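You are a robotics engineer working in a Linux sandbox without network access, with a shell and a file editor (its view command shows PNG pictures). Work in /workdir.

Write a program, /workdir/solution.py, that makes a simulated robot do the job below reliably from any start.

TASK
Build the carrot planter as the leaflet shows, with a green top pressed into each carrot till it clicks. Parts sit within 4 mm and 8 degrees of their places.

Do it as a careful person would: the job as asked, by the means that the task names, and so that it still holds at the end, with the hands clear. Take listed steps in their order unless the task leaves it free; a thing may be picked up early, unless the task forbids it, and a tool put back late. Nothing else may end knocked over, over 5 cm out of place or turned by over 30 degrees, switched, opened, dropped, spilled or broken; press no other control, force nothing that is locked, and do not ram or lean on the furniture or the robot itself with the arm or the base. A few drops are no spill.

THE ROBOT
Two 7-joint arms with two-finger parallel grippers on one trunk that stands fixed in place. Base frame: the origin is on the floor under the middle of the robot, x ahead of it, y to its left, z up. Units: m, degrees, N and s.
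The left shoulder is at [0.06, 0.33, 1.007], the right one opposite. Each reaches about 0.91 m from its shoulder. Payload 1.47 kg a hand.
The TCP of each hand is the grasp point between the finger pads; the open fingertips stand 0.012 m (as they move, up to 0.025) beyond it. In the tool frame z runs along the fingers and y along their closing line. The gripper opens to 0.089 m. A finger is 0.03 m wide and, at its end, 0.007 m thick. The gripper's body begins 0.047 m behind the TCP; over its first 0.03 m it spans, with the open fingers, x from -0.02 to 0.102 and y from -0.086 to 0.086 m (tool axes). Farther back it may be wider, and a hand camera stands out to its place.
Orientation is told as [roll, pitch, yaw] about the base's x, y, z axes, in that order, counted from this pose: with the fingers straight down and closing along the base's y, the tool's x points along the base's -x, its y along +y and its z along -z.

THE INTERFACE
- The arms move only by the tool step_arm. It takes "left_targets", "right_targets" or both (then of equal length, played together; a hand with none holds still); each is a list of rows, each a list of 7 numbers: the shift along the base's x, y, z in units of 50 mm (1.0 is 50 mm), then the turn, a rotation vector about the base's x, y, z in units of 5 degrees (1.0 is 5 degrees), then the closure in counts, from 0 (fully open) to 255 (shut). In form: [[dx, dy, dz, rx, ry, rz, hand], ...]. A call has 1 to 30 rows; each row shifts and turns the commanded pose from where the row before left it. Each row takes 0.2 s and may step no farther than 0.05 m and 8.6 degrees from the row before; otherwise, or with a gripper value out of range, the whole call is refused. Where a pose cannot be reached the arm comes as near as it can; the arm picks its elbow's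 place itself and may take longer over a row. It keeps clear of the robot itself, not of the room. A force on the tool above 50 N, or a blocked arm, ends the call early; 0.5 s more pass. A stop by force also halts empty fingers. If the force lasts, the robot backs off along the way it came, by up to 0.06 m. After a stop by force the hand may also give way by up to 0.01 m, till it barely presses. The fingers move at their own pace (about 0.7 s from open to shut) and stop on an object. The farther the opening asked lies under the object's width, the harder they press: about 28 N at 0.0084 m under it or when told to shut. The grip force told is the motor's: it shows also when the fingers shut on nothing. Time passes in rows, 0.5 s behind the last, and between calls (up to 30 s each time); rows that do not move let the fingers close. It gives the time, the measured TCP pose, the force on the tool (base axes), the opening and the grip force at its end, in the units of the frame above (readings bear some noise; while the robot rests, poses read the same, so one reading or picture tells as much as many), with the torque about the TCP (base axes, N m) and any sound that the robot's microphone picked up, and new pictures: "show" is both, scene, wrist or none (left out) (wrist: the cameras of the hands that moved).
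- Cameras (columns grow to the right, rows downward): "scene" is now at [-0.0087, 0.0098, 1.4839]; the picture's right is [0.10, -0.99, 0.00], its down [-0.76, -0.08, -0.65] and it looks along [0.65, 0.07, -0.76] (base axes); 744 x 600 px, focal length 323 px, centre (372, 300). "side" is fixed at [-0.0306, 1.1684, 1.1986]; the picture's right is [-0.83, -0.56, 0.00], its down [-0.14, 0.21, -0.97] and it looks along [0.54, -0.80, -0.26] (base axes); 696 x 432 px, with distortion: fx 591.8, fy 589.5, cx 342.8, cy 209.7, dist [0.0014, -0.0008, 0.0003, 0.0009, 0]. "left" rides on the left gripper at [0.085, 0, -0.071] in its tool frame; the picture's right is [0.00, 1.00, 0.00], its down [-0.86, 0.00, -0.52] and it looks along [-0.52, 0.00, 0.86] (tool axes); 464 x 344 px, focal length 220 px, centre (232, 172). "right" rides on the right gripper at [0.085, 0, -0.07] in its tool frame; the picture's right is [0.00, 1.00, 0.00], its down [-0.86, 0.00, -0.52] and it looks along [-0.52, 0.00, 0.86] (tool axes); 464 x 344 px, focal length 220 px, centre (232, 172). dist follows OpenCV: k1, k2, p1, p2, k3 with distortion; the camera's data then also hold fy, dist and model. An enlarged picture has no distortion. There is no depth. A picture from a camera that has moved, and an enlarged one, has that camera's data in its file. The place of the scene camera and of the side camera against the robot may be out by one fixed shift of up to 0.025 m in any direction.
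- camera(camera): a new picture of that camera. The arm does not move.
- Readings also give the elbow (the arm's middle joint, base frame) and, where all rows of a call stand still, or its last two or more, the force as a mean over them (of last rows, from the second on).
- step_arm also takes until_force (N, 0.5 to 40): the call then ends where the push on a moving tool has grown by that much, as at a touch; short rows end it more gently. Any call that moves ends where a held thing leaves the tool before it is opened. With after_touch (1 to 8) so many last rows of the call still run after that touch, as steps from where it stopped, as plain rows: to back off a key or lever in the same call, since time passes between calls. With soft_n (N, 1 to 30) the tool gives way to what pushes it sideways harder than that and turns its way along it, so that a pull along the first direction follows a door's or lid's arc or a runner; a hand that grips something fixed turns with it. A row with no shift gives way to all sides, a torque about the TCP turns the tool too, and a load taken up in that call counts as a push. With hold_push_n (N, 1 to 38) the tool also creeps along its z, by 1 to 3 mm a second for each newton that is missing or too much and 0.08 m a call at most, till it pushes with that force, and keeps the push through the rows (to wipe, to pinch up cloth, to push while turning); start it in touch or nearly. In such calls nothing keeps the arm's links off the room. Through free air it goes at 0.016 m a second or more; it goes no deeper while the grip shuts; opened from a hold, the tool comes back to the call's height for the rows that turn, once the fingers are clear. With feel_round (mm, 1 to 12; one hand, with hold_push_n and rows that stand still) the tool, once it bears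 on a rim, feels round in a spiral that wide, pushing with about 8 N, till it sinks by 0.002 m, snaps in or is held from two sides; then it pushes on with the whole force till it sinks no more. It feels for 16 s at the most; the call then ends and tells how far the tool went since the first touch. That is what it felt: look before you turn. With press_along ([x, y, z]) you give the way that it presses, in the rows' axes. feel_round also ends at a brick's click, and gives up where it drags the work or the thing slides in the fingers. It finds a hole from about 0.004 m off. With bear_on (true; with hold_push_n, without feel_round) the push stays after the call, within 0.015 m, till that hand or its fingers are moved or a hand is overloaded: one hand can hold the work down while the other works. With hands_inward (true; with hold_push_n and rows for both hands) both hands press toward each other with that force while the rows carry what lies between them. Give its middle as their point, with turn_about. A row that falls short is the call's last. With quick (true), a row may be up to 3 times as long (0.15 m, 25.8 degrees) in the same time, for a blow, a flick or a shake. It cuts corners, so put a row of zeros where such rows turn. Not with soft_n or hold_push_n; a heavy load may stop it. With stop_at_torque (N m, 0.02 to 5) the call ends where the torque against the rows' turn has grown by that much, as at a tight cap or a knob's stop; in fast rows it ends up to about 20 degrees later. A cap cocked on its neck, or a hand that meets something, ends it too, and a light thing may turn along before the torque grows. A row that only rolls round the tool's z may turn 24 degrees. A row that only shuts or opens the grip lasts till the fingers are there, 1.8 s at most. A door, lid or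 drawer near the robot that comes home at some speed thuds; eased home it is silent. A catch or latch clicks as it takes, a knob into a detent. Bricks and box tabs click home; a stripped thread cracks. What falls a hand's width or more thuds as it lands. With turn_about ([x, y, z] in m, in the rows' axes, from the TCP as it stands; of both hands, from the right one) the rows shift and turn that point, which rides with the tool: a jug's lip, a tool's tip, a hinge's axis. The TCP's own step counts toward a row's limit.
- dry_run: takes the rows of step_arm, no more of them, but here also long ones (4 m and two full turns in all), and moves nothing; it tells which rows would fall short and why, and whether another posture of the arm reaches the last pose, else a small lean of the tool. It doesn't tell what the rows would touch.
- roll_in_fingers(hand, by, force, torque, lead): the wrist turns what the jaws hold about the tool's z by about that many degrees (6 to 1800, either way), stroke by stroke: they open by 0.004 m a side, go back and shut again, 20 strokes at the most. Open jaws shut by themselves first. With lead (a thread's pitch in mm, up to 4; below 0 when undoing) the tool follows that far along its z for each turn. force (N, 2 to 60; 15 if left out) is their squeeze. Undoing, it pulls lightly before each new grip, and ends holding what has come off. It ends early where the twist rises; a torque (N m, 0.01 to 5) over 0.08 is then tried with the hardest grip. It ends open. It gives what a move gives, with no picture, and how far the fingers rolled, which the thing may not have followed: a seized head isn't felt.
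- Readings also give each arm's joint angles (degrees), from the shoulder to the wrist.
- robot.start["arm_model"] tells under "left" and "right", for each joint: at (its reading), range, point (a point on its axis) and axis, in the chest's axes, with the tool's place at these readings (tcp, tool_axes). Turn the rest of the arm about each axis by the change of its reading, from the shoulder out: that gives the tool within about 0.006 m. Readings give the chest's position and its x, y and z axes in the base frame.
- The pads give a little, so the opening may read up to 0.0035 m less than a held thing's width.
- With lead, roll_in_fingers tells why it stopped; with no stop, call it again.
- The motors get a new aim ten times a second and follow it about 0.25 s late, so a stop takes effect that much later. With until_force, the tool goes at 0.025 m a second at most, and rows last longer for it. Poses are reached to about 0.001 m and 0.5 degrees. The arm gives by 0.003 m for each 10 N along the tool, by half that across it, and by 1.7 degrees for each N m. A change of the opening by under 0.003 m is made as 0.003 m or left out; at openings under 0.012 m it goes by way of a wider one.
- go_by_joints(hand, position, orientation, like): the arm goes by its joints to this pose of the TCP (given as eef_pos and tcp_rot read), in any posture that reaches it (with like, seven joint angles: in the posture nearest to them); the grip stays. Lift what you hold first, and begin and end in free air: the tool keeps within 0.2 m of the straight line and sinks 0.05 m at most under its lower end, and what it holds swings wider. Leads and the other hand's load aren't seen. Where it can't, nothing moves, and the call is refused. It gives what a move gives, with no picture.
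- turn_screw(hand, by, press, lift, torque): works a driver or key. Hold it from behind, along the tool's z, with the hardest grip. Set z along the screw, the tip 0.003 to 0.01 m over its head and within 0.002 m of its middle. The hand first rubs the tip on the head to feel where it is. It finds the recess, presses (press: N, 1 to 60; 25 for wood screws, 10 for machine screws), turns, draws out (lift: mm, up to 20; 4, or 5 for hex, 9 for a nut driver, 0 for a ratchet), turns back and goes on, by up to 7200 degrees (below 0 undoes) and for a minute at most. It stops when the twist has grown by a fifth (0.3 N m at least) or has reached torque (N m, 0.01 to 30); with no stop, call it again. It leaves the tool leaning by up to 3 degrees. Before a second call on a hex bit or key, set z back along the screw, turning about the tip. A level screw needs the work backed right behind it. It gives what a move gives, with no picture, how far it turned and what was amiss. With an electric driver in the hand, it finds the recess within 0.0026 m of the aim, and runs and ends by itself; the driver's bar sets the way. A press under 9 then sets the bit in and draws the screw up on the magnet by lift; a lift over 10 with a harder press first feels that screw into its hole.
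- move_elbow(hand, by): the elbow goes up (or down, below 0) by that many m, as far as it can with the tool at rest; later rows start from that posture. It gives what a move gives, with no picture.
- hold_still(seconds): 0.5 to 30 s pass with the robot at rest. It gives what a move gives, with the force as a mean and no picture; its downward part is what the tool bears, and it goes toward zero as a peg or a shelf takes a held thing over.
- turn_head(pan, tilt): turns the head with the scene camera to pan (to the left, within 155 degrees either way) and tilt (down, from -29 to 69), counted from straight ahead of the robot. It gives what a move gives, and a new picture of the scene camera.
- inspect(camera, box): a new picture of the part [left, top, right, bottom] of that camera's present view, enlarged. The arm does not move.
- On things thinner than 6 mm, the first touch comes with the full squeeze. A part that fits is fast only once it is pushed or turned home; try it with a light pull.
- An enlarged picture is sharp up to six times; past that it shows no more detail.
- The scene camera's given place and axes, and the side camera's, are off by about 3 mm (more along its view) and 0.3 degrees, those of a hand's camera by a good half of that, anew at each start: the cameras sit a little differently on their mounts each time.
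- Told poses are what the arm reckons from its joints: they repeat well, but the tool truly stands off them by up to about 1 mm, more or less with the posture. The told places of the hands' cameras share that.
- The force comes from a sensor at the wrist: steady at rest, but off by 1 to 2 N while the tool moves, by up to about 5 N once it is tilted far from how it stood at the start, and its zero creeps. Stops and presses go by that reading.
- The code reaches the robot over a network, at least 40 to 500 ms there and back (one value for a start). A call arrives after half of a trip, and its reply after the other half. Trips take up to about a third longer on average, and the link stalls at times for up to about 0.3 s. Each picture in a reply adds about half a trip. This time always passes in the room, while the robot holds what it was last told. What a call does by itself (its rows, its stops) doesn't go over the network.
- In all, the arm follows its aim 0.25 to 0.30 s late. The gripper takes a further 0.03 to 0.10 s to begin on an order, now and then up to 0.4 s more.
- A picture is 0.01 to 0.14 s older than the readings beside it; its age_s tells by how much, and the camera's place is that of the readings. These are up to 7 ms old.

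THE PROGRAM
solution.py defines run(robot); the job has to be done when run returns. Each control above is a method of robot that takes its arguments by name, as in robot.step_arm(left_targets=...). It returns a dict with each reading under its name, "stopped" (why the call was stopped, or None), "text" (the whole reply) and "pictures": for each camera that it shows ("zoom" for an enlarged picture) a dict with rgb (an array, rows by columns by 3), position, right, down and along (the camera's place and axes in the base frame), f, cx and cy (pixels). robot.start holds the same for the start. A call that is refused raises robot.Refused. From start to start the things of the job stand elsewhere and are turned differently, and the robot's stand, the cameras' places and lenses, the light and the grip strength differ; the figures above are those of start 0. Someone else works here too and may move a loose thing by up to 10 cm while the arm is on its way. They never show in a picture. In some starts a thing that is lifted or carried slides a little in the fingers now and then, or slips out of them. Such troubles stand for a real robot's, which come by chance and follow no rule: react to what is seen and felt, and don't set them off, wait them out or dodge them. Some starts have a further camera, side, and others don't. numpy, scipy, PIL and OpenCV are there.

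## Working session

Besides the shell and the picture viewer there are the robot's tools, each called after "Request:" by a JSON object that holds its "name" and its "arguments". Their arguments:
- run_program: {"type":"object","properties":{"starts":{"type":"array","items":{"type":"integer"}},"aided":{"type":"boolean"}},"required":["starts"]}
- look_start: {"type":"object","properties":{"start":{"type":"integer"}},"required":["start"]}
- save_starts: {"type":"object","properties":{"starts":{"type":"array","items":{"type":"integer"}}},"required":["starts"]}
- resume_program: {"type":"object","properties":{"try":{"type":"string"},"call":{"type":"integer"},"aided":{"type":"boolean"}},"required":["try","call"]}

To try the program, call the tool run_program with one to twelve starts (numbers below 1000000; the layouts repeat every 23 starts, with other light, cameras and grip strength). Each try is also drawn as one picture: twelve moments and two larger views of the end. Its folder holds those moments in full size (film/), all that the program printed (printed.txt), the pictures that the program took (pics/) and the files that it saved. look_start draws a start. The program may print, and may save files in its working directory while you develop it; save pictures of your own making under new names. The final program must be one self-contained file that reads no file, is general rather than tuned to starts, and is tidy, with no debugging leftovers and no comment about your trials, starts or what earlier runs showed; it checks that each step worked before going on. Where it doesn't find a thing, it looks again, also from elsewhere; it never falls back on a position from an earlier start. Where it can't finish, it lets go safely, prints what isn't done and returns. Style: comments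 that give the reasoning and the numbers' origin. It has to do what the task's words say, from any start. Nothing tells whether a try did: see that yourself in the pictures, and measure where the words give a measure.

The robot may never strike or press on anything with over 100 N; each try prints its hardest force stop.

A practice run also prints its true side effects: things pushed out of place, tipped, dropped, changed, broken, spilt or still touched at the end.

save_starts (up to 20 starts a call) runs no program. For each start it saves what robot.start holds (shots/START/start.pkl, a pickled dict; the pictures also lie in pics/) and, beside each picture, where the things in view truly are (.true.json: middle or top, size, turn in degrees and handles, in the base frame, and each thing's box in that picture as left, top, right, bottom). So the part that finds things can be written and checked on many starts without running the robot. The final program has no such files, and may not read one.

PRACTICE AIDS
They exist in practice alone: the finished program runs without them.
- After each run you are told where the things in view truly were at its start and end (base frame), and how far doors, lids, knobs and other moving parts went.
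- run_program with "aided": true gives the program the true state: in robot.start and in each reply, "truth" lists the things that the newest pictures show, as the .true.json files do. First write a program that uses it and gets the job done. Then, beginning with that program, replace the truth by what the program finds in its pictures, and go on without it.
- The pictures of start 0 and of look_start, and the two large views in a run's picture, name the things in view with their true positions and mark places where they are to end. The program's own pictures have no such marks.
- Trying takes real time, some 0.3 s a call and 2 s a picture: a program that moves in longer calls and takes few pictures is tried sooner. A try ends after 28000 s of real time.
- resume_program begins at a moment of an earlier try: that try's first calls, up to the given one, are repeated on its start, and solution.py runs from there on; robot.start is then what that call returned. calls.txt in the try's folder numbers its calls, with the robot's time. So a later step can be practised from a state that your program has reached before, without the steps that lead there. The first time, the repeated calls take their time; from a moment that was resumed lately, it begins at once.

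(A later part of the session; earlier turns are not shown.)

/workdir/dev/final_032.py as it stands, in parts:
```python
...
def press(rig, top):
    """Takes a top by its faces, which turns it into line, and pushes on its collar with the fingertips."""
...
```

Request:
{"name": "run_program", "arguments": {"starts": [13,14,15,16,17,18,19,20,21,22]}}

```text
start 13: the program ran to its end; ended at 3401 s after 1832 calls; force stops 0; side effects: none; picture: runs/034_start13/film.png
truly, at the start (base frame, m): long side panel middle [0.595, 0.005, 0.775], turned -84.0 degrees; short end panel middle [0.532, 0.25, 0.775], turned -84.0 degrees; long side panel middle [0.549, 0.001, 0.775], turned -84.0 degrees; short end panel middle [0.524, 0.33, 0.775], turned -84.0 degrees; soil board middle [0.485, -0.006, 0.764], turned -84.0 degrees; wooden carrot middle [0.427, 0.322, 0.76], turned -32.0 degrees; wooden carrot middle [0.585, 0.388, 0.76], turned -167.0 degrees; wooden carrot middle [0.455, 0.208, 0.76], turned -33.0 degrees; wooden carrot middle [0.716, 0.434, 0.759], turned -148.0 degrees; wooden carrot middle [0.744, 0.245, 0.76], turned 5.0 degrees; garden sign middle [0.76, -0.27, 0.811], turned -84.0 degrees; carrot top middle [0.723, -0.352, 0.754], turned -40.0 degrees; carrot top middle [0.558, -0.24, 0.754], turned 32.0 degrees; carrot top middle [0.568, -0.304, 0.754], turned -15.0 degrees; carrot top middle [0.604, -0.27, 0.78], turned -84.0 degrees; carrot top middle [0.703, -0.253, 0.754], turned -173.0 degrees
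truly, at the end (base frame, m): long side panel middle [0.71, 0.037, 0.791], turned -84.0 degrees; short end panel middle [0.697, -0.088, 0.791], turned -174.0 degrees; long side panel middle [0.658, 0.031, 0.791], turned -84.0 degrees; short end panel middle [0.672, 0.157, 0.791], turned 6.0 degrees; soil board middle [0.684, 0.034, 0.822], turned -84.0 degrees; wooden carrot middle [0.693, -0.05, 0.806], turned 150.0 degrees; wooden carrot middle [0.688, -0.007, 0.806], turned 103.0 degrees; wooden carrot middle [0.685, 0.035, 0.806], turned 155.0 degrees; wooden carrot middle [0.681, 0.077, 0.806], turned 121.0 degrees; wooden carrot middle [0.675, 0.118, 0.806], turned 44.0 degrees; garden sign middle [0.76, -0.27, 0.811], turned -84.0 degrees; carrot top middle [0.834, -0.013, 0.746], turned 26.0 degrees; carrot top middle [0.695, -0.05, 0.876], turned 96.0 degrees; carrot top middle [0.686, 0.034, 0.876], turned 93.0 degrees; carrot top middle [0.688, -0.007, 0.876], turned -87.0 degrees; carrot top middle [0.681, 0.077, 0.876], turned 157.0 degrees
Setback: the jaws shut to 13 mm on the top
Setback: the top has left the fingers
Setback: the fingers met something on their way to the top
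Setback: the top is not where it was
Setback: no top is seen that can be taken
Setback: no top is seen that can be taken
Setback: no top is seen that can be taken
Setback: the right arm finds no free way
Setback: no top is seen that can be taken
Setback: no top is seen that can be taken
Setback: no top is seen that can be taken
Setback: no top is seen that can be taken
Setback: no top is seen that can be taken
Setback: no top is seen that can be taken
Setback: no top is seen that can be taken
Setback: no top is seen that can be taken
Setback: no top is seen that can be taken
Setback: no top is seen that can be taken
Setback: no top is seen that can be taken
Setback: no top is seen that can be taken
Setback: no top is seen that can be taken
Setback: no top is seen that can be taken
Setback: no top is seen that can be taken
Setback: the top isn't seen where it was left
Setback: the top isn't seen where it was left
Not done: top not put in, sign not put in

start 14: the program ran to its end; ended at 1241 s after 804 calls; force stops 0; side effects: none; picture: runs/034_start14/film.png
truly, at the start (base frame, m): long side panel middle [0.557, -0.007, 0.775], turned -96.0 degrees; short end panel middle [0.543, 0.246, 0.775], turned -96.0 degrees; long side panel middle [0.511, -0.002, 0.775], turned -96.0 degrees; short end panel middle [0.551, 0.326, 0.775], turned -96.0 degrees; soil board middle [0.447, 0.004, 0.764], turned -96.0 degrees; wooden carrot middle [0.692, 0.188, 0.76], turned 75.0 degrees; wooden carrot middle [0.686, 0.157, 0.776], turned -96.0 degrees; wooden carrot middle [0.598, 0.261, 0.76], turned 2.0 degrees; wooden carrot middle [0.475, 0.303, 0.76], turned -15.0 degrees; wooden carrot middle [0.746, 0.448, 0.752], turned -130.0 degrees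; garden sign middle [0.665, -0.308, 0.811], turned -96.0 degrees; carrot top middle [0.607, -0.332, 0.754], turned 165.0 degrees; carrot top middle [0.612, -0.25, 0.754], turned 24.0 degrees; carrot top middle [0.727, -0.33, 0.746], turned -168.0 degrees; carrot top middle [0.472, -0.333, 0.754], turned -178.0 degrees; carrot top middle [0.507, -0.338, 0.78], turned -96.0 degrees
truly, at the end (base frame, m): long side panel middle [0.676, 0.002, 0.791], turned -96.0 degrees; short end panel middle [0.639, -0.118, 0.791], turned -6.0 degrees; long side panel middle [0.624, 0.007, 0.791], turned -96.0 degrees; short end panel middle [0.662, 0.127, 0.791], turned -5.0 degrees; soil board middle [0.651, 0.005, 0.822], turned 85.0 degrees; wooden carrot middle [0.643, -0.079, 0.806], turned 126.0 degrees; wooden carrot middle [0.658, 0.088, 0.806], turned -60.0 degrees; wooden carrot middle [0.646, -0.037, 0.806], turned 134.0 degrees; wooden carrot middle [0.65, 0.005, 0.806], turned 106.0 degrees; wooden carrot middle [0.655, 0.047, 0.806], turned -10.0 degrees; garden sign middle [0.634, -0.162, 0.827], turned -96.0 degrees; carrot top middle [0.643, -0.079, 0.876], turned 84.0 degrees; carrot top middle [0.646, -0.037, 0.876], turned 84.0 degrees; carrot top middle [0.655, 0.047, 0.876], turned 85.0 degrees; carrot top middle [0.659, 0.089, 0.876], turned 85.0 degrees; carrot top middle [0.65, 0.005, 0.876], turned -96.0 degrees
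The planter is built.

start 15: the program ran to its end; ended at 1718 s after 948 calls; force stops 0; side effects: none; picture: runs/034_start15/film.png
truly, at the start (base frame, m): long side panel middle [0.527, 0.053, 0.775], turned -94.0 degrees; short end panel middle [0.505, 0.305, 0.775], turned -94.0 degrees; long side panel middle [0.481, 0.056, 0.775], turned -94.0 degrees; short end panel middle [0.51, 0.384, 0.775], turned -94.0 degrees; soil board middle [0.418, 0.06, 0.764], turned -94.0 degrees; wooden carrot middle [0.726, 0.202, 0.752], turned 172.0 degrees; wooden carrot middle [0.514, 0.241, 0.76], turned 56.0 degrees; wooden carrot middle [0.775, 0.39, 0.752], turned -161.0 degrees; wooden carrot middle [0.57, 0.396, 0.76], turned 165.0 degrees; wooden carrot middle [0.396, 0.274, 0.76], turned 99.0 degrees; garden sign middle [0.646, -0.245, 0.811], turned -94.0 degrees; carrot top middle [0.697, -0.246, 0.748], turned -4.0 degrees; carrot top middle [0.595, -0.33, 0.754], turned -157.0 degrees; carrot top middle [0.453, -0.205, 0.754], turned 162.0 degrees; carrot top middle [0.594, -0.278, 0.754], turned 31.0 degrees; carrot top middle [0.601, -0.227, 0.754], turned -24.0 degrees
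truly, at the end (base frame, m): long side panel middle [0.646, 0.065, 0.791], turned -94.0 degrees; short end panel middle [0.613, -0.056, 0.791], turned -4.0 degrees; long side panel middle [0.595, 0.068, 0.791], turned -94.0 degrees; short end panel middle [0.628, 0.19, 0.791], turned -4.0 degrees; soil board middle [0.621, 0.066, 0.822], turned -94.0 degrees; wooden carrot middle [0.626, 0.151, 0.806], turned 52.0 degrees; wooden carrot middle [0.621, 0.067, 0.806], turned 140.0 degrees; wooden carrot middle [0.617, 0.025, 0.806], turned 171.0 degrees; wooden carrot middle [0.624, 0.109, 0.806], turned 52.0 degrees; wooden carrot middle [0.615, -0.017, 0.806], turned 93.0 degrees; garden sign middle [0.61, -0.1, 0.827], turned -94.0 degrees; carrot top middle [0.626, 0.151, 0.876], turned 87.0 degrees; carrot top middle [0.615, -0.017, 0.876], turned 87.0 degrees; carrot top middle [0.618, 0.025, 0.876], turned 86.0 degrees; carrot top middle [0.621, 0.067, 0.876], turned 87.0 degrees; carrot top middle [0.624, 0.109, 0.876], turned 87.0 degrees
Setback: the carrot has left the fingers
Setback: the top has left the fingers
Setback: the top has left the fingers
The planter is built.

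start 16: the program ran to its end; ended at 1216 s after 818 calls; force stops 0; side effects: none; picture: runs/034_start16/film.png
truly, at the start (base frame, m): long side panel middle [0.574, 0.03, 0.775], turned -97.0 degrees; short end panel middle [0.565, 0.283, 0.775], turned -97.0 degrees; long side panel middle [0.528, 0.035, 0.775], turned -97.0 degrees; short end panel middle [0.574, 0.362, 0.775], turned -97.0 degrees; soil board middle [0.465, 0.043, 0.764], turned -97.0 degrees; wooden carrot middle [0.529, 0.394, 0.76], turned 162.0 degrees; wooden carrot middle [0.487, 0.204, 0.76], turned -66.0 degrees; wooden carrot middle [0.626, 0.256, 0.76], turned -143.0 degrees; wooden carrot middle [0.645, 0.417, 0.76], turned 132.0 degrees; wooden carrot middle [0.843, 0.422, 0.752], turned -165.0 degrees; garden sign middle [0.677, -0.274, 0.811], turned -97.0 degrees; carrot top middle [0.639, -0.257, 0.754], turned 2.0 degrees; carrot top middle [0.488, -0.202, 0.754], turned 155.0 degrees; carrot top middle [0.719, -0.36, 0.751], turned 102.0 degrees; carrot top middle [0.621, -0.316, 0.754], turned 146.0 degrees; carrot top middle [0.48, -0.326, 0.754], turned -13.0 degrees
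truly, at the end (base frame, m): long side panel middle [0.694, 0.036, 0.791], turned -97.0 degrees; short end panel middle [0.654, -0.082, 0.791], turned -7.0 degrees; long side panel middle [0.642, 0.043, 0.791], turned -97.0 degrees; short end panel middle [0.682, 0.162, 0.791], turned -7.0 degrees; soil board middle [0.668, 0.039, 0.822], turned -97.0 degrees; wooden carrot middle [0.668, 0.039, 0.806], turned 5.0 degrees; wooden carrot middle [0.659, -0.044, 0.806], turned 123.0 degrees; wooden carrot middle [0.672, 0.082, 0.806], turned 31.0 degrees; wooden carrot middle [0.663, -0.002, 0.806], turned 95.0 degrees; wooden carrot middle [0.677, 0.123, 0.806], turned 156.0 degrees; garden sign middle [0.648, -0.126, 0.827], turned -96.0 degrees; carrot top middle [0.672, 0.082, 0.876], turned 83.0 degrees; carrot top middle [0.668, 0.039, 0.876], turned 84.0 degrees; carrot top middle [0.663, -0.002, 0.876], turned 83.0 degrees; carrot top middle [0.677, 0.123, 0.876], turned 84.0 degrees; carrot top middle [0.659, -0.044, 0.876], turned 83.0 degrees
Setback: the top is not where it was
The planter is built.

start 17: the program ran to its end; ended at 1369 s after 840 calls; force stops 0; side effects: none; picture: runs/034_start17/film.png
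truly, at the start (base frame, m): long side panel middle [0.598, -0.003, 0.775], turned -93.0 degrees; short end panel middle [0.575, 0.249, 0.775], turned -93.0 degrees; long side panel middle [0.552, 0.0, 0.775], turned -93.0 degrees; short end panel middle [0.58, 0.329, 0.775], turned -93.0 degrees; soil board middle [0.488, 0.004, 0.764], turned -93.0 degrees; wooden carrot middle [0.627, 0.378, 0.76], turned 173.0 degrees; wooden carrot middle [0.491, 0.221, 0.76], turned 115.0 degrees; wooden carrot middle [0.727, 0.393, 0.76], turned 90.0 degrees; wooden carrot middle [0.846, 0.33, 0.752], turned 173.0 degrees; wooden carrot middle [0.494, 0.277, 0.76], turned 144.0 degrees; garden sign middle [0.718, -0.301, 0.811], turned -93.0 degrees; carrot top middle [0.668, -0.272, 0.754], turned 33.0 degrees; carrot top middle [0.517, -0.284, 0.754], turned 168.0 degrees; carrot top middle [0.656, -0.379, 0.754], turned 8.0 degrees; carrot top middle [0.782, -0.291, 0.749], turned -75.0 degrees; carrot top middle [0.701, -0.38, 0.754], turned 84.0 degrees
truly, at the end (base frame, m): long side panel middle [0.717, 0.01, 0.791], turned -93.0 degrees; short end panel middle [0.684, -0.111, 0.791], turned -3.0 degrees; long side panel middle [0.665, 0.013, 0.791], turned -93.0 degrees; short end panel middle [0.698, 0.134, 0.791], turned -3.0 degrees; soil board middle [0.692, 0.012, 0.822], turned 87.0 degrees; wooden carrot middle [0.692, 0.012, 0.806], turned 89.0 degrees; wooden carrot middle [0.689, -0.03, 0.806], turned 129.0 degrees; wooden carrot middle [0.696, 0.095, 0.806], turned 83.0 degrees; wooden carrot middle [0.686, -0.071, 0.806], turned 170.0 degrees; wooden carrot middle [0.694, 0.054, 0.806], turned 36.0 degrees; garden sign middle [0.682, -0.156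, 0.827], turned -93.0 degrees; carrot top middle [0.687, -0.072, 0.876], turned 87.0 degrees; carrot top middle [0.689, -0.03, 0.876], turned 86.0 degrees; carrot top middle [0.692, 0.012, 0.876], turned 87.0 degrees; carrot top middle [0.696, 0.095, 0.876], turned 87.0 degrees; carrot top middle [0.694, 0.054, 0.876], turned 87.0 degrees
The planter is built.

start 18: the program ran to its end; ended at 1559 s after 875 calls; force stops 0; side effects: none; picture: runs/034_start18/film.png
truly, at the start (base frame, m): long side panel middle [0.543, -0.036, 0.775], turned -97.0 degrees; short end panel middle [0.534, 0.217, 0.775], turned -97.0 degrees; long side panel middle [0.497, -0.03, 0.775], turned -97.0 degrees; short end panel middle [0.544, 0.296, 0.775], turned -97.0 degrees; soil board middle [0.434, -0.023, 0.764], turned -97.0 degrees; wooden carrot middle [0.826, 0.253, 0.752], turned 151.0 degrees; wooden carrot middle [0.584, 0.311, 0.76], turned 168.0 degrees; wooden carrot middle [0.498, 0.157, 0.76], turned 29.0 degrees; wooden carrot middle [0.411, 0.199, 0.759], turned -130.0 degrees; wooden carrot middle [0.573, 0.18, 0.76], turned 9.0 degrees; garden sign middle [0.645, -0.34, 0.811], turned -97.0 degrees; carrot top middle [0.595, -0.36, 0.754], turned -35.0 degrees; carrot top middle [0.605, -0.289, 0.754], turned -128.0 degrees; carrot top middle [0.593, -0.423, 0.754], turned 15.0 degrees; carrot top middle [0.704, -0.36, 0.748], turned 58.0 degrees; carrot top middle [0.454, -0.328, 0.754], turned -12.0 degrees
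truly, at the end (base frame, m): long side panel middle [0.611, -0.024, 0.791], turned -97.0 degrees; short end panel middle [0.651, 0.096, 0.791], turned 173.0 degrees; long side panel middle [0.662, -0.03, 0.791], turned 83.0 degrees; short end panel middle [0.623, -0.149, 0.791], turned 173.0 degrees; soil board middle [0.637, -0.026, 0.822], turned 83.0 degrees; wooden carrot middle [0.632, -0.068, 0.806], turned 87.0 degrees; wooden carrot middle [0.642, 0.015, 0.806], turned 104.0 degrees; wooden carrot middle [0.637, -0.026, 0.806], turned 109.0 degrees; wooden carrot middle [0.647, 0.057, 0.806], turned 79.0 degrees; wooden carrot middle [0.627, -0.109, 0.806], turned 88.0 degrees; garden sign middle [0.617, -0.192, 0.827], turned -97.0 degrees; carrot top middle [0.632, -0.068, 0.876], turned 83.0 degrees; carrot top middle [0.627, -0.109, 0.876], turned 83.0 degrees; carrot top middle [0.642, 0.015, 0.876], turned 83.0 degrees; carrot top middle [0.637, -0.026, 0.876], turned 83.0 degrees; carrot top middle [0.647, 0.057, 0.876], turned 84.0 degrees
Setback: the side panel has left the fingers
Setback: the top has left the fingers
Setback: the sign isn't seen where it was left
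Setback: the top has left the fingers
The planter is built.

start 19: the program ran to its end; ended at 1115 s after 747 calls; force stops 0; side effects: none; picture: runs/034_start19/film.png
truly, at the start (base frame, m): long side panel middle [0.498, 0.136, 0.775], turned -85.0 degrees; short end panel middle [0.437, 0.382, 0.775], turned -85.0 degrees; long side panel middle [0.452, 0.132, 0.775], turned -85.0 degrees; short end panel middle [0.43, 0.461, 0.775], turned -85.0 degrees; soil board middle [0.388, 0.126, 0.764], turned -85.0 degrees; wooden carrot middle [0.607, 0.392, 0.798], turned -85.0 degrees; wooden carrot middle [0.601, 0.452, 0.798], turned -85.0 degrees; wooden carrot middle [0.33, 0.391, 0.76], turned 18.0 degrees; wooden carrot middle [0.706, 0.359, 0.752], turned 131.0 degrees; wooden carrot middle [0.434, 0.303, 0.76], turned 84.0 degrees; garden sign middle [0.661, -0.14, 0.811], turned -85.0 degrees; carrot top middle [0.48, -0.148, 0.778], turned 180.0 degrees; carrot top middle [0.696, -0.177, 0.752], turned -89.0 degrees; carrot top middle [0.468, -0.191, 0.754], turned -25.0 degrees; carrot top middle [0.65, -0.214, 0.754], turned -17.0 degrees; carrot top middle [0.615, -0.145, 0.754], turned -44.0 degrees
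truly, at the end (base frame, m): long side panel middle [0.613, 0.167, 0.791], turned -85.0 degrees; short end panel middle [0.599, 0.042, 0.791], turned 5.0 degrees; long side panel middle [0.562, 0.162, 0.791], turned -85.0 degrees; short end panel middle [0.576, 0.287, 0.791], turned -175.0 degrees; soil board middle [0.588, 0.164, 0.822], turned 95.0 degrees; wooden carrot middle [0.592, 0.123, 0.806], turned 2.0 degrees; wooden carrot middle [0.595, 0.081, 0.806], turned 100.0 degrees; wooden carrot middle [0.588, 0.165, 0.806], turned -34.0 degrees; wooden carrot middle [0.58, 0.248, 0.806], turned 47.0 degrees; wooden carrot middle [0.584, 0.207, 0.806], turned 0.0 degrees; garden sign middle [0.603, -0.001, 0.827], turned -84.0 degrees; carrot top middle [0.596, 0.081, 0.876], turned 95.0 degrees; carrot top middle [0.584, 0.207, 0.876], turned 95.0 degrees; carrot top middle [0.588, 0.164, 0.876], turned 95.0 degrees; carrot top middle [0.592, 0.123, 0.876], turned 95.0 degrees; carrot top middle [0.58, 0.248, 0.876], turned 95.0 degrees
The planter is built.

start 20: the program ran to its end; ended at 1486 s after 769 calls; force stops 0; side effects: none; picture: runs/034_start20/film.png
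truly, at the start (base frame, m): long side panel middle [0.469, -0.064, 0.775], turned -94.0 degrees; short end panel middle [0.449, 0.188, 0.775], turned -94.0 degrees; long side panel middle [0.423, -0.06, 0.775], turned -94.0 degrees; short end panel middle [0.454, 0.268, 0.775], turned -94.0 degrees; soil board middle [0.359, -0.056, 0.764], turned -94.0 degrees; wooden carrot middle [0.495, 0.145, 0.76], turned -154.0 degrees; wooden carrot middle [0.707, 0.253, 0.752], turned -13.0 degrees; wooden carrot middle [0.42, 0.373, 0.755], turned 129.0 degrees; wooden carrot middle [0.615, 0.377, 0.752], turned 64.0 degrees; wooden carrot middle [0.434, 0.32, 0.76], turned 85.0 degrees; garden sign middle [0.585, -0.363, 0.811], turned -94.0 degrees; carrot top middle [0.537, -0.363, 0.754], turned 128.0 degrees; carrot top middle [0.393, -0.39, 0.754], turned -9.0 degrees; carrot top middle [0.654, -0.393, 0.746], turned -173.0 degrees; carrot top middle [0.616, -0.441, 0.752], turned 85.0 degrees; carrot top middle [0.427, -0.397, 0.78], turned -94.0 degrees
truly, at the end (base frame, m): long side panel middle [0.588, -0.052, 0.791], turned -94.0 degrees; short end panel middle [0.554, -0.173, 0.791], turned -4.0 degrees; long side panel middle [0.536, -0.049, 0.791], turned 86.0 degrees; short end panel middle [0.571, 0.072, 0.791], turned -4.0 degrees; soil board middle [0.562, -0.049, 0.822], turned 86.0 degrees; wooden carrot middle [0.559, -0.092, 0.806], turned 78.0 degrees; wooden carrot middle [0.565, -0.008, 0.806], turned -86.0 degrees; wooden carrot middle [0.568, 0.033, 0.806], turned -14.0 degrees; wooden carrot middle [0.561, -0.05, 0.806], turned 158.0 degrees; wooden carrot middle [0.556, -0.133, 0.806], turned 133.0 degrees; garden sign middle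 [0.55, -0.216, 0.827], turned -94.0 degrees; carrot top middle [0.556, -0.133, 0.876], turned 86.0 degrees; carrot top middle [0.559, -0.092, 0.876], turned 86.0 degrees; carrot top middle [0.562, -0.05, 0.876], turned 86.0 degrees; carrot top middle [0.568, 0.034, 0.876], turned 86.0 degrees; carrot top middle [0.565, -0.008, 0.876], turned 86.0 degrees
The planter is built.

start 21: the program ran to its end; ended at 1146 s after 771 calls; force stops 0; side effects: none; picture: runs/034_start21/film.png
truly, at the start (base frame, m): long side panel middle [0.536, -0.036, 0.775], turned -88.0 degrees; short end panel middle [0.488, 0.212, 0.775], turned -88.0 degrees; long side panel middle [0.49, -0.038, 0.775], turned -88.0 degrees; short end panel middle [0.485, 0.292, 0.775], turned -88.0 degrees; soil board middle [0.426, -0.04, 0.764], turned -88.0 degrees; wooden carrot middle [0.514, 0.132, 0.76], turned -97.0 degrees; wooden carrot middle [0.472, 0.345, 0.76], turned -104.0 degrees; wooden carrot middle [0.528, 0.46, 0.752], turned -42.0 degrees; wooden carrot middle [0.388, 0.175, 0.76], turned 155.0 degrees; wooden carrot middle [0.423, 0.274, 0.76], turned -173.0 degrees; garden sign middle [0.685, -0.32, 0.811], turned -88.0 degrees; carrot top middle [0.64, -0.314, 0.754], turned -54.0 degrees; carrot top middle [0.755, -0.27, 0.746], turned 16.0 degrees; carrot top middle [0.72, -0.34, 0.754], turned 167.0 degrees; carrot top middle [0.637, -0.386, 0.754], turned -4.0 degrees; carrot top middle [0.483, -0.293, 0.754], turned 156.0 degrees
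truly, at the end (base frame, m): long side panel middle [0.6, -0.014, 0.791], turned -88.0 degrees; short end panel middle [0.631, -0.136, 0.791], turned -177.0 degrees; long side panel middle [0.652, -0.012, 0.791], turned -88.0 degrees; short end panel middle [0.622, 0.111, 0.791], turned 2.0 degrees; soil board middle [0.627, -0.013, 0.822], turned 92.0 degrees; wooden carrot middle [0.625, 0.029, 0.806], turned -18.0 degrees; wooden carrot middle [0.63, -0.097, 0.806], turned 85.0 degrees; wooden carrot middle [0.627, -0.012, 0.806], turned -59.0 degrees; wooden carrot middle [0.629, -0.055, 0.806], turned 12.0 degrees; wooden carrot middle [0.623, 0.071, 0.806], turned 27.0 degrees; garden sign middle [0.633, -0.179, 0.827], turned -88.0 degrees; carrot top middle [0.63, -0.097, 0.876], turned 92.0 degrees; carrot top middle [0.627, -0.012, 0.876], turned 92.0 degrees; carrot top middle [0.623, 0.071, 0.876], turned 92.0 degrees; carrot top middle [0.625, 0.029, 0.876], turned 92.0 degrees; carrot top middle [0.629, -0.055, 0.876], turned 92.0 degrees
The planter is built.

start 22: the program ran to its end; ended at 4113 s after 3371 calls; force stops 1, the hardest at 59 N; side effects: none; picture: runs/034_start22/film.png
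truly, at the start (base frame, m): long side panel middle [0.627, -0.07, 0.775], turned -93.0 degrees; short end panel middle [0.604, 0.182, 0.775], turned -93.0 degrees; long side panel middle [0.582, -0.067, 0.775], turned -93.0 degrees; short end panel middle [0.609, 0.262, 0.775], turned -93.0 degrees; soil board middle [0.518, -0.064, 0.764], turned -93.0 degrees; wooden carrot middle [0.51, 0.186, 0.76], turned 41.0 degrees; wooden carrot middle [0.586, 0.125, 0.76], turned -83.0 degrees; wooden carrot middle [0.534, 0.292, 0.76], turned 91.0 degrees; wooden carrot middle [0.668, 0.142, 0.76], turned -121.0 degrees; wooden carrot middle [0.633, 0.318, 0.76], turned -91.0 degrees; garden sign middle [0.748, -0.367, 0.811], turned -93.0 degrees; carrot top middle [0.706, -0.445, 0.754], turned -97.0 degrees; carrot top middle [0.547, -0.37, 0.754], turned 144.0 degrees; carrot top middle [0.808, -0.396, 0.748], turned 103.0 degrees; carrot top middle [0.816, -0.338, 0.749], turned -88.0 degrees; carrot top middle [0.7, -0.381, 0.754], turned -179.0 degrees
truly, at the end (base frame, m): long side panel middle [0.747, -0.059, 0.791], turned -93.0 degrees; short end panel middle [0.715, -0.18, 0.791], turned 177.0 degrees; long side panel middle [0.695, -0.056, 0.791], turned -93.0 degrees; short end panel middle [0.729, 0.066, 0.791], turned -3.0 degrees; soil board middle [0.722, -0.057, 0.822], turned -93.0 degrees; wooden carrot middle [0.726, 0.027, 0.806], turned 31.0 degrees; wooden carrot middle [0.721, -0.057, 0.806], turned 178.0 degrees; wooden carrot middle [0.719, -0.098, 0.806], turned 87.0 degrees; wooden carrot middle [0.721, -0.014, 0.812], turned 112.0 degrees; wooden carrot middle [0.717, -0.14, 0.806], turned 120.0 degrees; garden sign middle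 [0.527, -0.285, 0.753], turned 5.0 degrees; carrot top middle [0.826, 0.059, 0.748], turned 167.0 degrees; carrot top middle [0.689, 0.01, 0.776], turned -88.0 degrees; carrot top middle [0.542, 0.145, 0.754], turned 139.0 degrees; carrot top middle [0.792, -0.083, 0.754], turned 163.0 degrees; carrot top middle [0.796, 0.0, 0.754], turned 159.0 degrees
Setback: the jaws shut to 13 mm on the top
Setback: the top can't be made out in the hand
Setback: the top can't be made out in the hand
Setback: the top doesn't go in
Setback: the top isn't seen in its place
Setback: the top isn't seen in its place
Setback: the top has left the fingers
Setback: the top sits too awry in the fingers
Setback: the top isn't seen in its place
Setback: the top doesn't go in
Setback: the top has left the fingers
Setback: the top has left the fingers
Setback: the top isn't seen in its place
Setback: the jaws shut to 0 mm on the top
Setback: the top isn't seen in its place
Setback: the top is not where it was
Setback: the top is not where it was
Setback: the top sits too awry in the fingers
Setback: the top sits too awry in the fingers
Setback: the top isn't seen in its place
Setback: the top sits too awry in the fingers
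Setback: the top sits too awry in the fingers
Setback: the top isn't seen in its place
Setback: the top isn't seen in its place
Setback: the top sits too awry in the fingers
Setback: the top has left the fingers
Not done: top not put in, top not put in, top not put in, top not put in, top not put in, sign not put in
```

```bash
cd /workdir
for s in 13 22; do python - <<EOF
import re
L=[l.split() for l in open('/workdir/runs/034_start$s/calls.txt')]
code={'step_arm':'s','go_by_joints':'g','inspect':'i','camera':'C','turn_head':'h'}
t=''.join(code.get(l[3],'?') for l in L)
print($s,[ (m.start()+1) for m in re.finditer(r'C[gs]*iii',t)][:8])
m=list(re.finditer(r'C[gs]*iii',t))[1]; a=m.start()-110; print(a+1,t[a:m.end()])
EOF
done; ls runs/034_start13/pics | sed -n '20,26p'
```

```text
13 [34, 571, 646, 692, 807, 868, 894, 925]
461 iiisgggggssssssssssssiiisggiisssssgssssiigggsgiisssssgggggiiisiiissssssssiiigggsggsssssggCggCgCggCgggsgCggCgCgCgiii
22 [30, 433, 527, 608, 928, 998, 1069, 1381]
323 sssssssiiggsgggiisssssgggggggiisiissssssssiiggsggiisssssgggggggiisiisssssssiisggggssssggsgggCgCgCgCgsgCgCggCggCgiii
018_left.png
020_left.json
020_left.png
025_left.json
025_left.png
033_right.json
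033_right.png
```

```bash
cd /workdir && cat > dev/pics.py <<'EOF'
import sys,glob,cv2,numpy as np
run,a,b=sys.argv[1],int(sys.argv[2]),int(sys.argv[3]); w=int(sys.argv[4]) if len(sys.argv)>4 else 330; cols=int(sys.argv[5]) if len(sys.argv)>5 else 3
fs=sorted([f for f in glob.glob(f'/workdir/runs/{run}/pics/*.png') if a<=int(f.split('/')[-1].split('_')[0])<=b],key=lambda f:int(f.split('/')[-1].split('_')[0]))
ims=[cv2.putText(cv2.resize(cv2.imread(f),(w,w*3//4),interpolation=cv2.INTER_AREA),f.split('/')[-1][:-4],(4,16),0,0.5,(0,0,255),2) for f in fs]
print(len(ims))
ims+=[0*ims[0]]*(-len(ims)%cols)
cv2.imwrite('/tmp/m.png',np.vstack([np.hstack(ims[i:i+cols]) for i in range(0,len(ims),cols)]))
EOF
ls runs/034_start13/pics | grep png | wc -l; ls runs/034_start13/pics | grep png | sort -n | awk -F_ '$1>505 && $1<556' | tr '\n' ' '; python dev/pics.py 034_start13 518 540
```

```text
603
508_zoom.png 509_zoom.png 510_zoom.png 529_zoom.png 530_zoom.png 531_zoom.png 536_zoom.png 537_zoom.png 548_zoom.png 549_zoom.png 555_zoom.png 5
```

View /tmp/m.png

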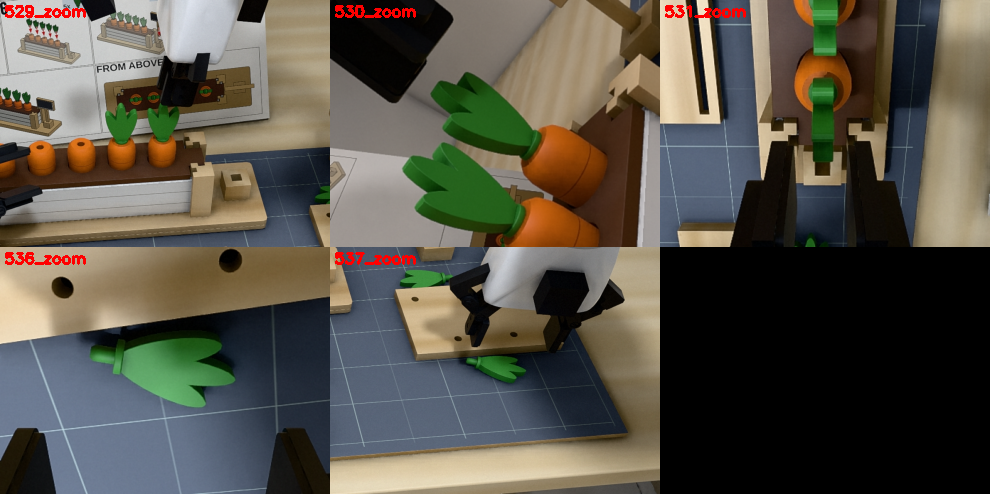

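```bash
cd /workdir && ls runs/034_start13/pics | grep png | sort -n | awk -F_ '$1>555 && $1<760' | sed 's/.png//; s/_zoom//' | tr '\n' ' '; echo; ls runs/034_start22/pics | grep png | sort -n | awk -F_ '$1>380 && $1<560' | sed 's/.png//; s/_zoom//'| tr '\n' ' '; sed -n '535,538p' runs/034_start13/calls.txt
```

```text
556 568 569 570 572 573 574 583 584 585 600_left 603_left 605_left 608_left 614_right 617_right 619_right 621_right 623 624 625 631 632 646 647 652 653 666 667 668 678_left 681_left 683_left 686_left 690_right 692_right 696_right 699_right 701 702 703 710 711 725_left 728_left 731_left 733_left 738_right 741_right 743_right 746_right 748 749 750 
393 394 396 397 406 407 414 415 429 430 432 433 441 442 459_left 461_left 463_left 465_left 469_right 471_right 474_right 478_right 480 481 482 485 486 501 502 505 506 517 518 519 521 522 523 525 526 527 529 530 538 539 541 542 554_left 556_left 559_left 535 870.6 s inspect
536 871.0 s inspect
537 873.4 s go_by_joints
538 875.2 s go_by_joints
```

```bash
cd /workdir && python dev/pics.py 034_start13 568 585 && cp /tmp/m.png /tmp/m1.png && python dev/pics.py 034_start22 429 442 && cp /tmp/m.png /tmp/m2.png
```

```text
9
6
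```

View /tmp/m1.png

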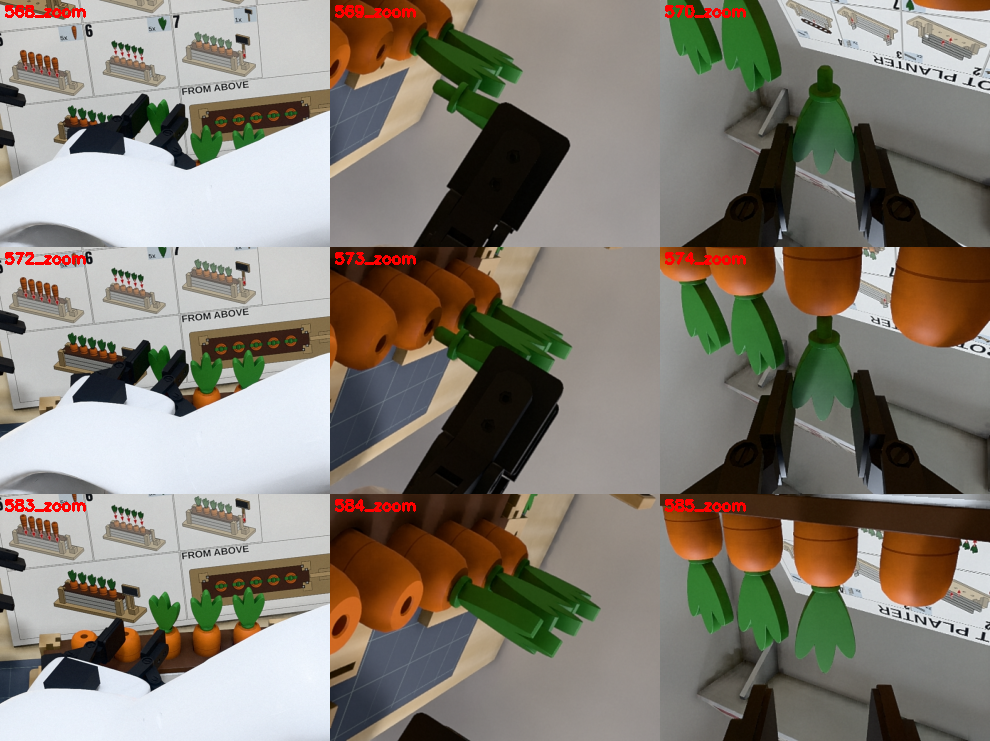

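View /tmp/m2.png

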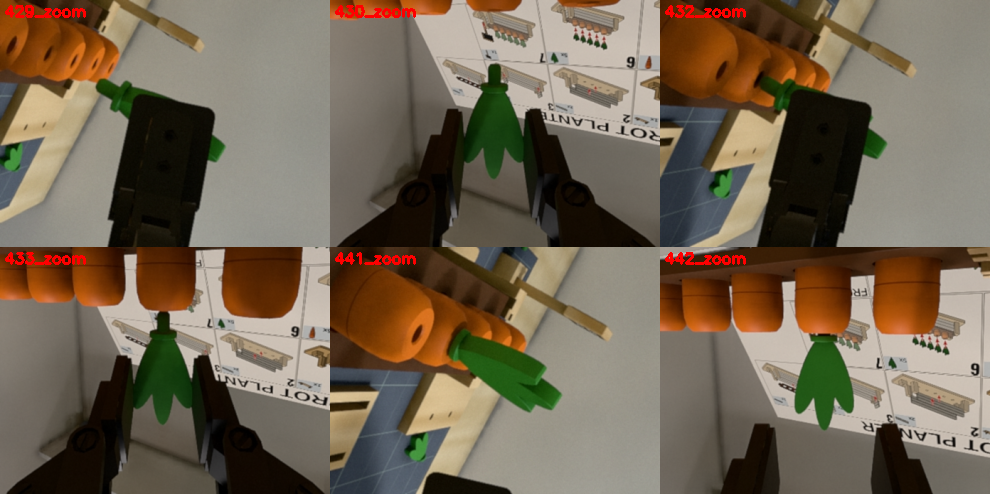

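```bash
cd /workdir && sed -n '396,410p' runs/034_start22/calls.txt | awk '{printf "%s:%s:%s ",$1,$2,substr($4,1,4)}'; echo; sed -n '524,548p' runs/034_start13/calls.txt | awk '{printf "%s:%s:%s ",$1,$2,substr($4,1,4)}'; cat > solution.py <<'EOF'
import numpy as np
def run(robot):
    s = robot.start
    hand = min(("left", "right"), key=lambda h: abs(s[h + "_opening"] - 0.013))
    print(hand, *[(k, s[hand + k]) for k in ("_eef_pos", "_tcp_rot", "_ft_force", "_moment", "_opening", "_gripper_force")])
    r = robot.inspect(camera=hand, box=[140, 70, 324, 208])
    print([(t["name"], t["centre"], t["yaw"], t["tilt"]) for t in r["truth"] if t["name"] == "carrot top" and t["centre"][2] > 0.85])
    r = robot.hold_still(seconds=2); print(r[hand + "_opening"])
    r = robot.step_arm(**{hand + "_targets": [[0] * 6 + [150]]})
    r = robot.inspect(camera=hand, box=[140, 70, 324, 208])
    r = robot.step_arm(**{hand + "_targets": [[0, 0, 0.1, 0, 0, 0, 150]]})
    r = robot.step_arm(**{hand + "_targets": [[0] * 6 + [255]]}); print("5 mm higher", r[hand + "_opening"], r[hand + "_moment"])
    r = robot.inspect(camera=hand, box=[140, 70, 324, 208])
    print([(t["name"], t["centre"], t["yaw"], t["tilt"]) for t in r["truth"] if t["name"] == "carrot top" and t["centre"][2] > 0.85])
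    raise SystemExit("probe only")
EOF
```

```text
396:593.1:step 397:595.9:step 398:596.0:insp 399:596.1:insp 400:597.3:step 401:599.1:go_b 402:600.2:go_b 403:601.8:go_b 404:603.5:go_b 405:607.1:step 406:608.3:step 407:609.3:step 408:612.1:step 409:614.7:go_b 410:616.4:go_b 
524:856.1:insp 525:856.4:insp 526:857.6:step 527:858.7:step 528:859.6:step 529:862.0:step 530:863.0:step 531:865.6:step 532:866.8:step 533:870.0:step 534:870.2:insp 535:870.6:insp 536:871.0:insp 537:873.4:go_b 538:875.2:go_b 539:877.0:go_b 540:878.1:step 541:880.1:go_b 542:881.7:go_b 543:884.7:step 544:886.1:step 545:887.3:step 546:890.3:step 547:891.6:step 548:893.8:go_b 
```

Request:
{"name": "resume_program", "arguments": {"try": "034_start13", "call": 544, "aided": true}}

```text
start 13: the program crashed; ended at 893 s after 7 calls; force stops 0; side effects: cp leaves2 is still touched; picture: runs/035_start13/film.png
truly, at the start (base frame, m): long side panel middle [0.595, 0.005, 0.775], turned -84.0 degrees; short end panel middle [0.532, 0.25, 0.775], turned -84.0 degrees; long side panel middle [0.549, 0.001, 0.775], turned -84.0 degrees; short end panel middle [0.524, 0.33, 0.775], turned -84.0 degrees; soil board middle [0.485, -0.006, 0.764], turned -84.0 degrees; wooden carrot middle [0.427, 0.322, 0.76], turned -32.0 degrees; wooden carrot middle [0.585, 0.388, 0.76], turned -167.0 degrees; wooden carrot middle [0.455, 0.208, 0.76], turned -33.0 degrees; wooden carrot middle [0.716, 0.434, 0.759], turned -148.0 degrees; wooden carrot middle [0.744, 0.245, 0.76], turned 5.0 degrees; garden sign middle [0.76, -0.27, 0.811], turned -84.0 degrees; carrot top middle [0.723, -0.352, 0.754], turned -40.0 degrees; carrot top middle [0.558, -0.24, 0.754], turned 32.0 degrees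; carrot top middle [0.568, -0.304, 0.754], turned -15.0 degrees; carrot top middle [0.604, -0.27, 0.78], turned -84.0 degrees; carrot top middle [0.703, -0.253, 0.754], turned -173.0 degrees
truly, at the end (base frame, m): long side panel middle [0.71, 0.037, 0.791], turned -84.0 degrees; short end panel middle [0.697, -0.088, 0.791], turned -174.0 degrees; long side panel middle [0.658, 0.031, 0.791], turned -84.0 degrees; short end panel middle [0.671, 0.157, 0.791], turned 6.0 degrees; soil board middle [0.684, 0.035, 0.822], turned -84.0 degrees; wooden carrot middle [0.693, -0.049, 0.806], turned 150.0 degrees; wooden carrot middle [0.689, -0.007, 0.806], turned 105.0 degrees; wooden carrot middle [0.684, 0.035, 0.806], turned 157.0 degrees; wooden carrot middle [0.679, 0.076, 0.806], turned 60.0 degrees; wooden carrot middle [0.676, 0.118, 0.806], turned 45.0 degrees; garden sign middle [0.76, -0.27, 0.811], turned -84.0 degrees; carrot top middle [0.723, -0.352, 0.754], turned -40.0 degrees; carrot top middle [0.693, -0.049, 0.876], turned 96.0 degrees; carrot top middle [0.685, 0.035, 0.878], turned 96.0 degrees; carrot top middle [0.689, -0.007, 0.876], turned -84.0 degrees; carrot top middle [0.703, -0.253, 0.754], turned -173.0 degrees
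left ('_eef_pos', [0.6845, 0.0379, 0.8841]) ('_tcp_rot', [-0.1, 10.0, 95.6]) ('_ft_force', [-0.4, -0.3, 0.1]) ('_moment', [0.06, -0.04, 0.02]) ('_opening', 0.0127) ('_gripper_force', 28.7)
[('carrot top', [0.693, -0.049, 0.876], 96.0, 0), ('carrot top', [0.685, 0.034, 0.878], 87.0, 1), ('carrot top', [0.689, -0.007, 0.876], -84.0, 0)]
0.0127
5 mm higher 0.0081 [0.06, -0.03, 0.02]
[('carrot top', [0.693, -0.049, 0.876], 96.0, 0), ('carrot top', [0.685, 0.035, 0.877], 96.0, 0), ('carrot top', [0.689, -0.007, 0.876], -84.0, 0)]
probe only
```

```bash
cd /workdir && cp dev/final_032.py solution.py
python dev/pics.py 034_start13 624 668 260 5 && cp /tmp/m.png /tmp/m1.png && python dev/pics.py 034_start22 481 542 220 6 && cp /tmp/m.png /tmp/m2.png
```

```text
11
23
```

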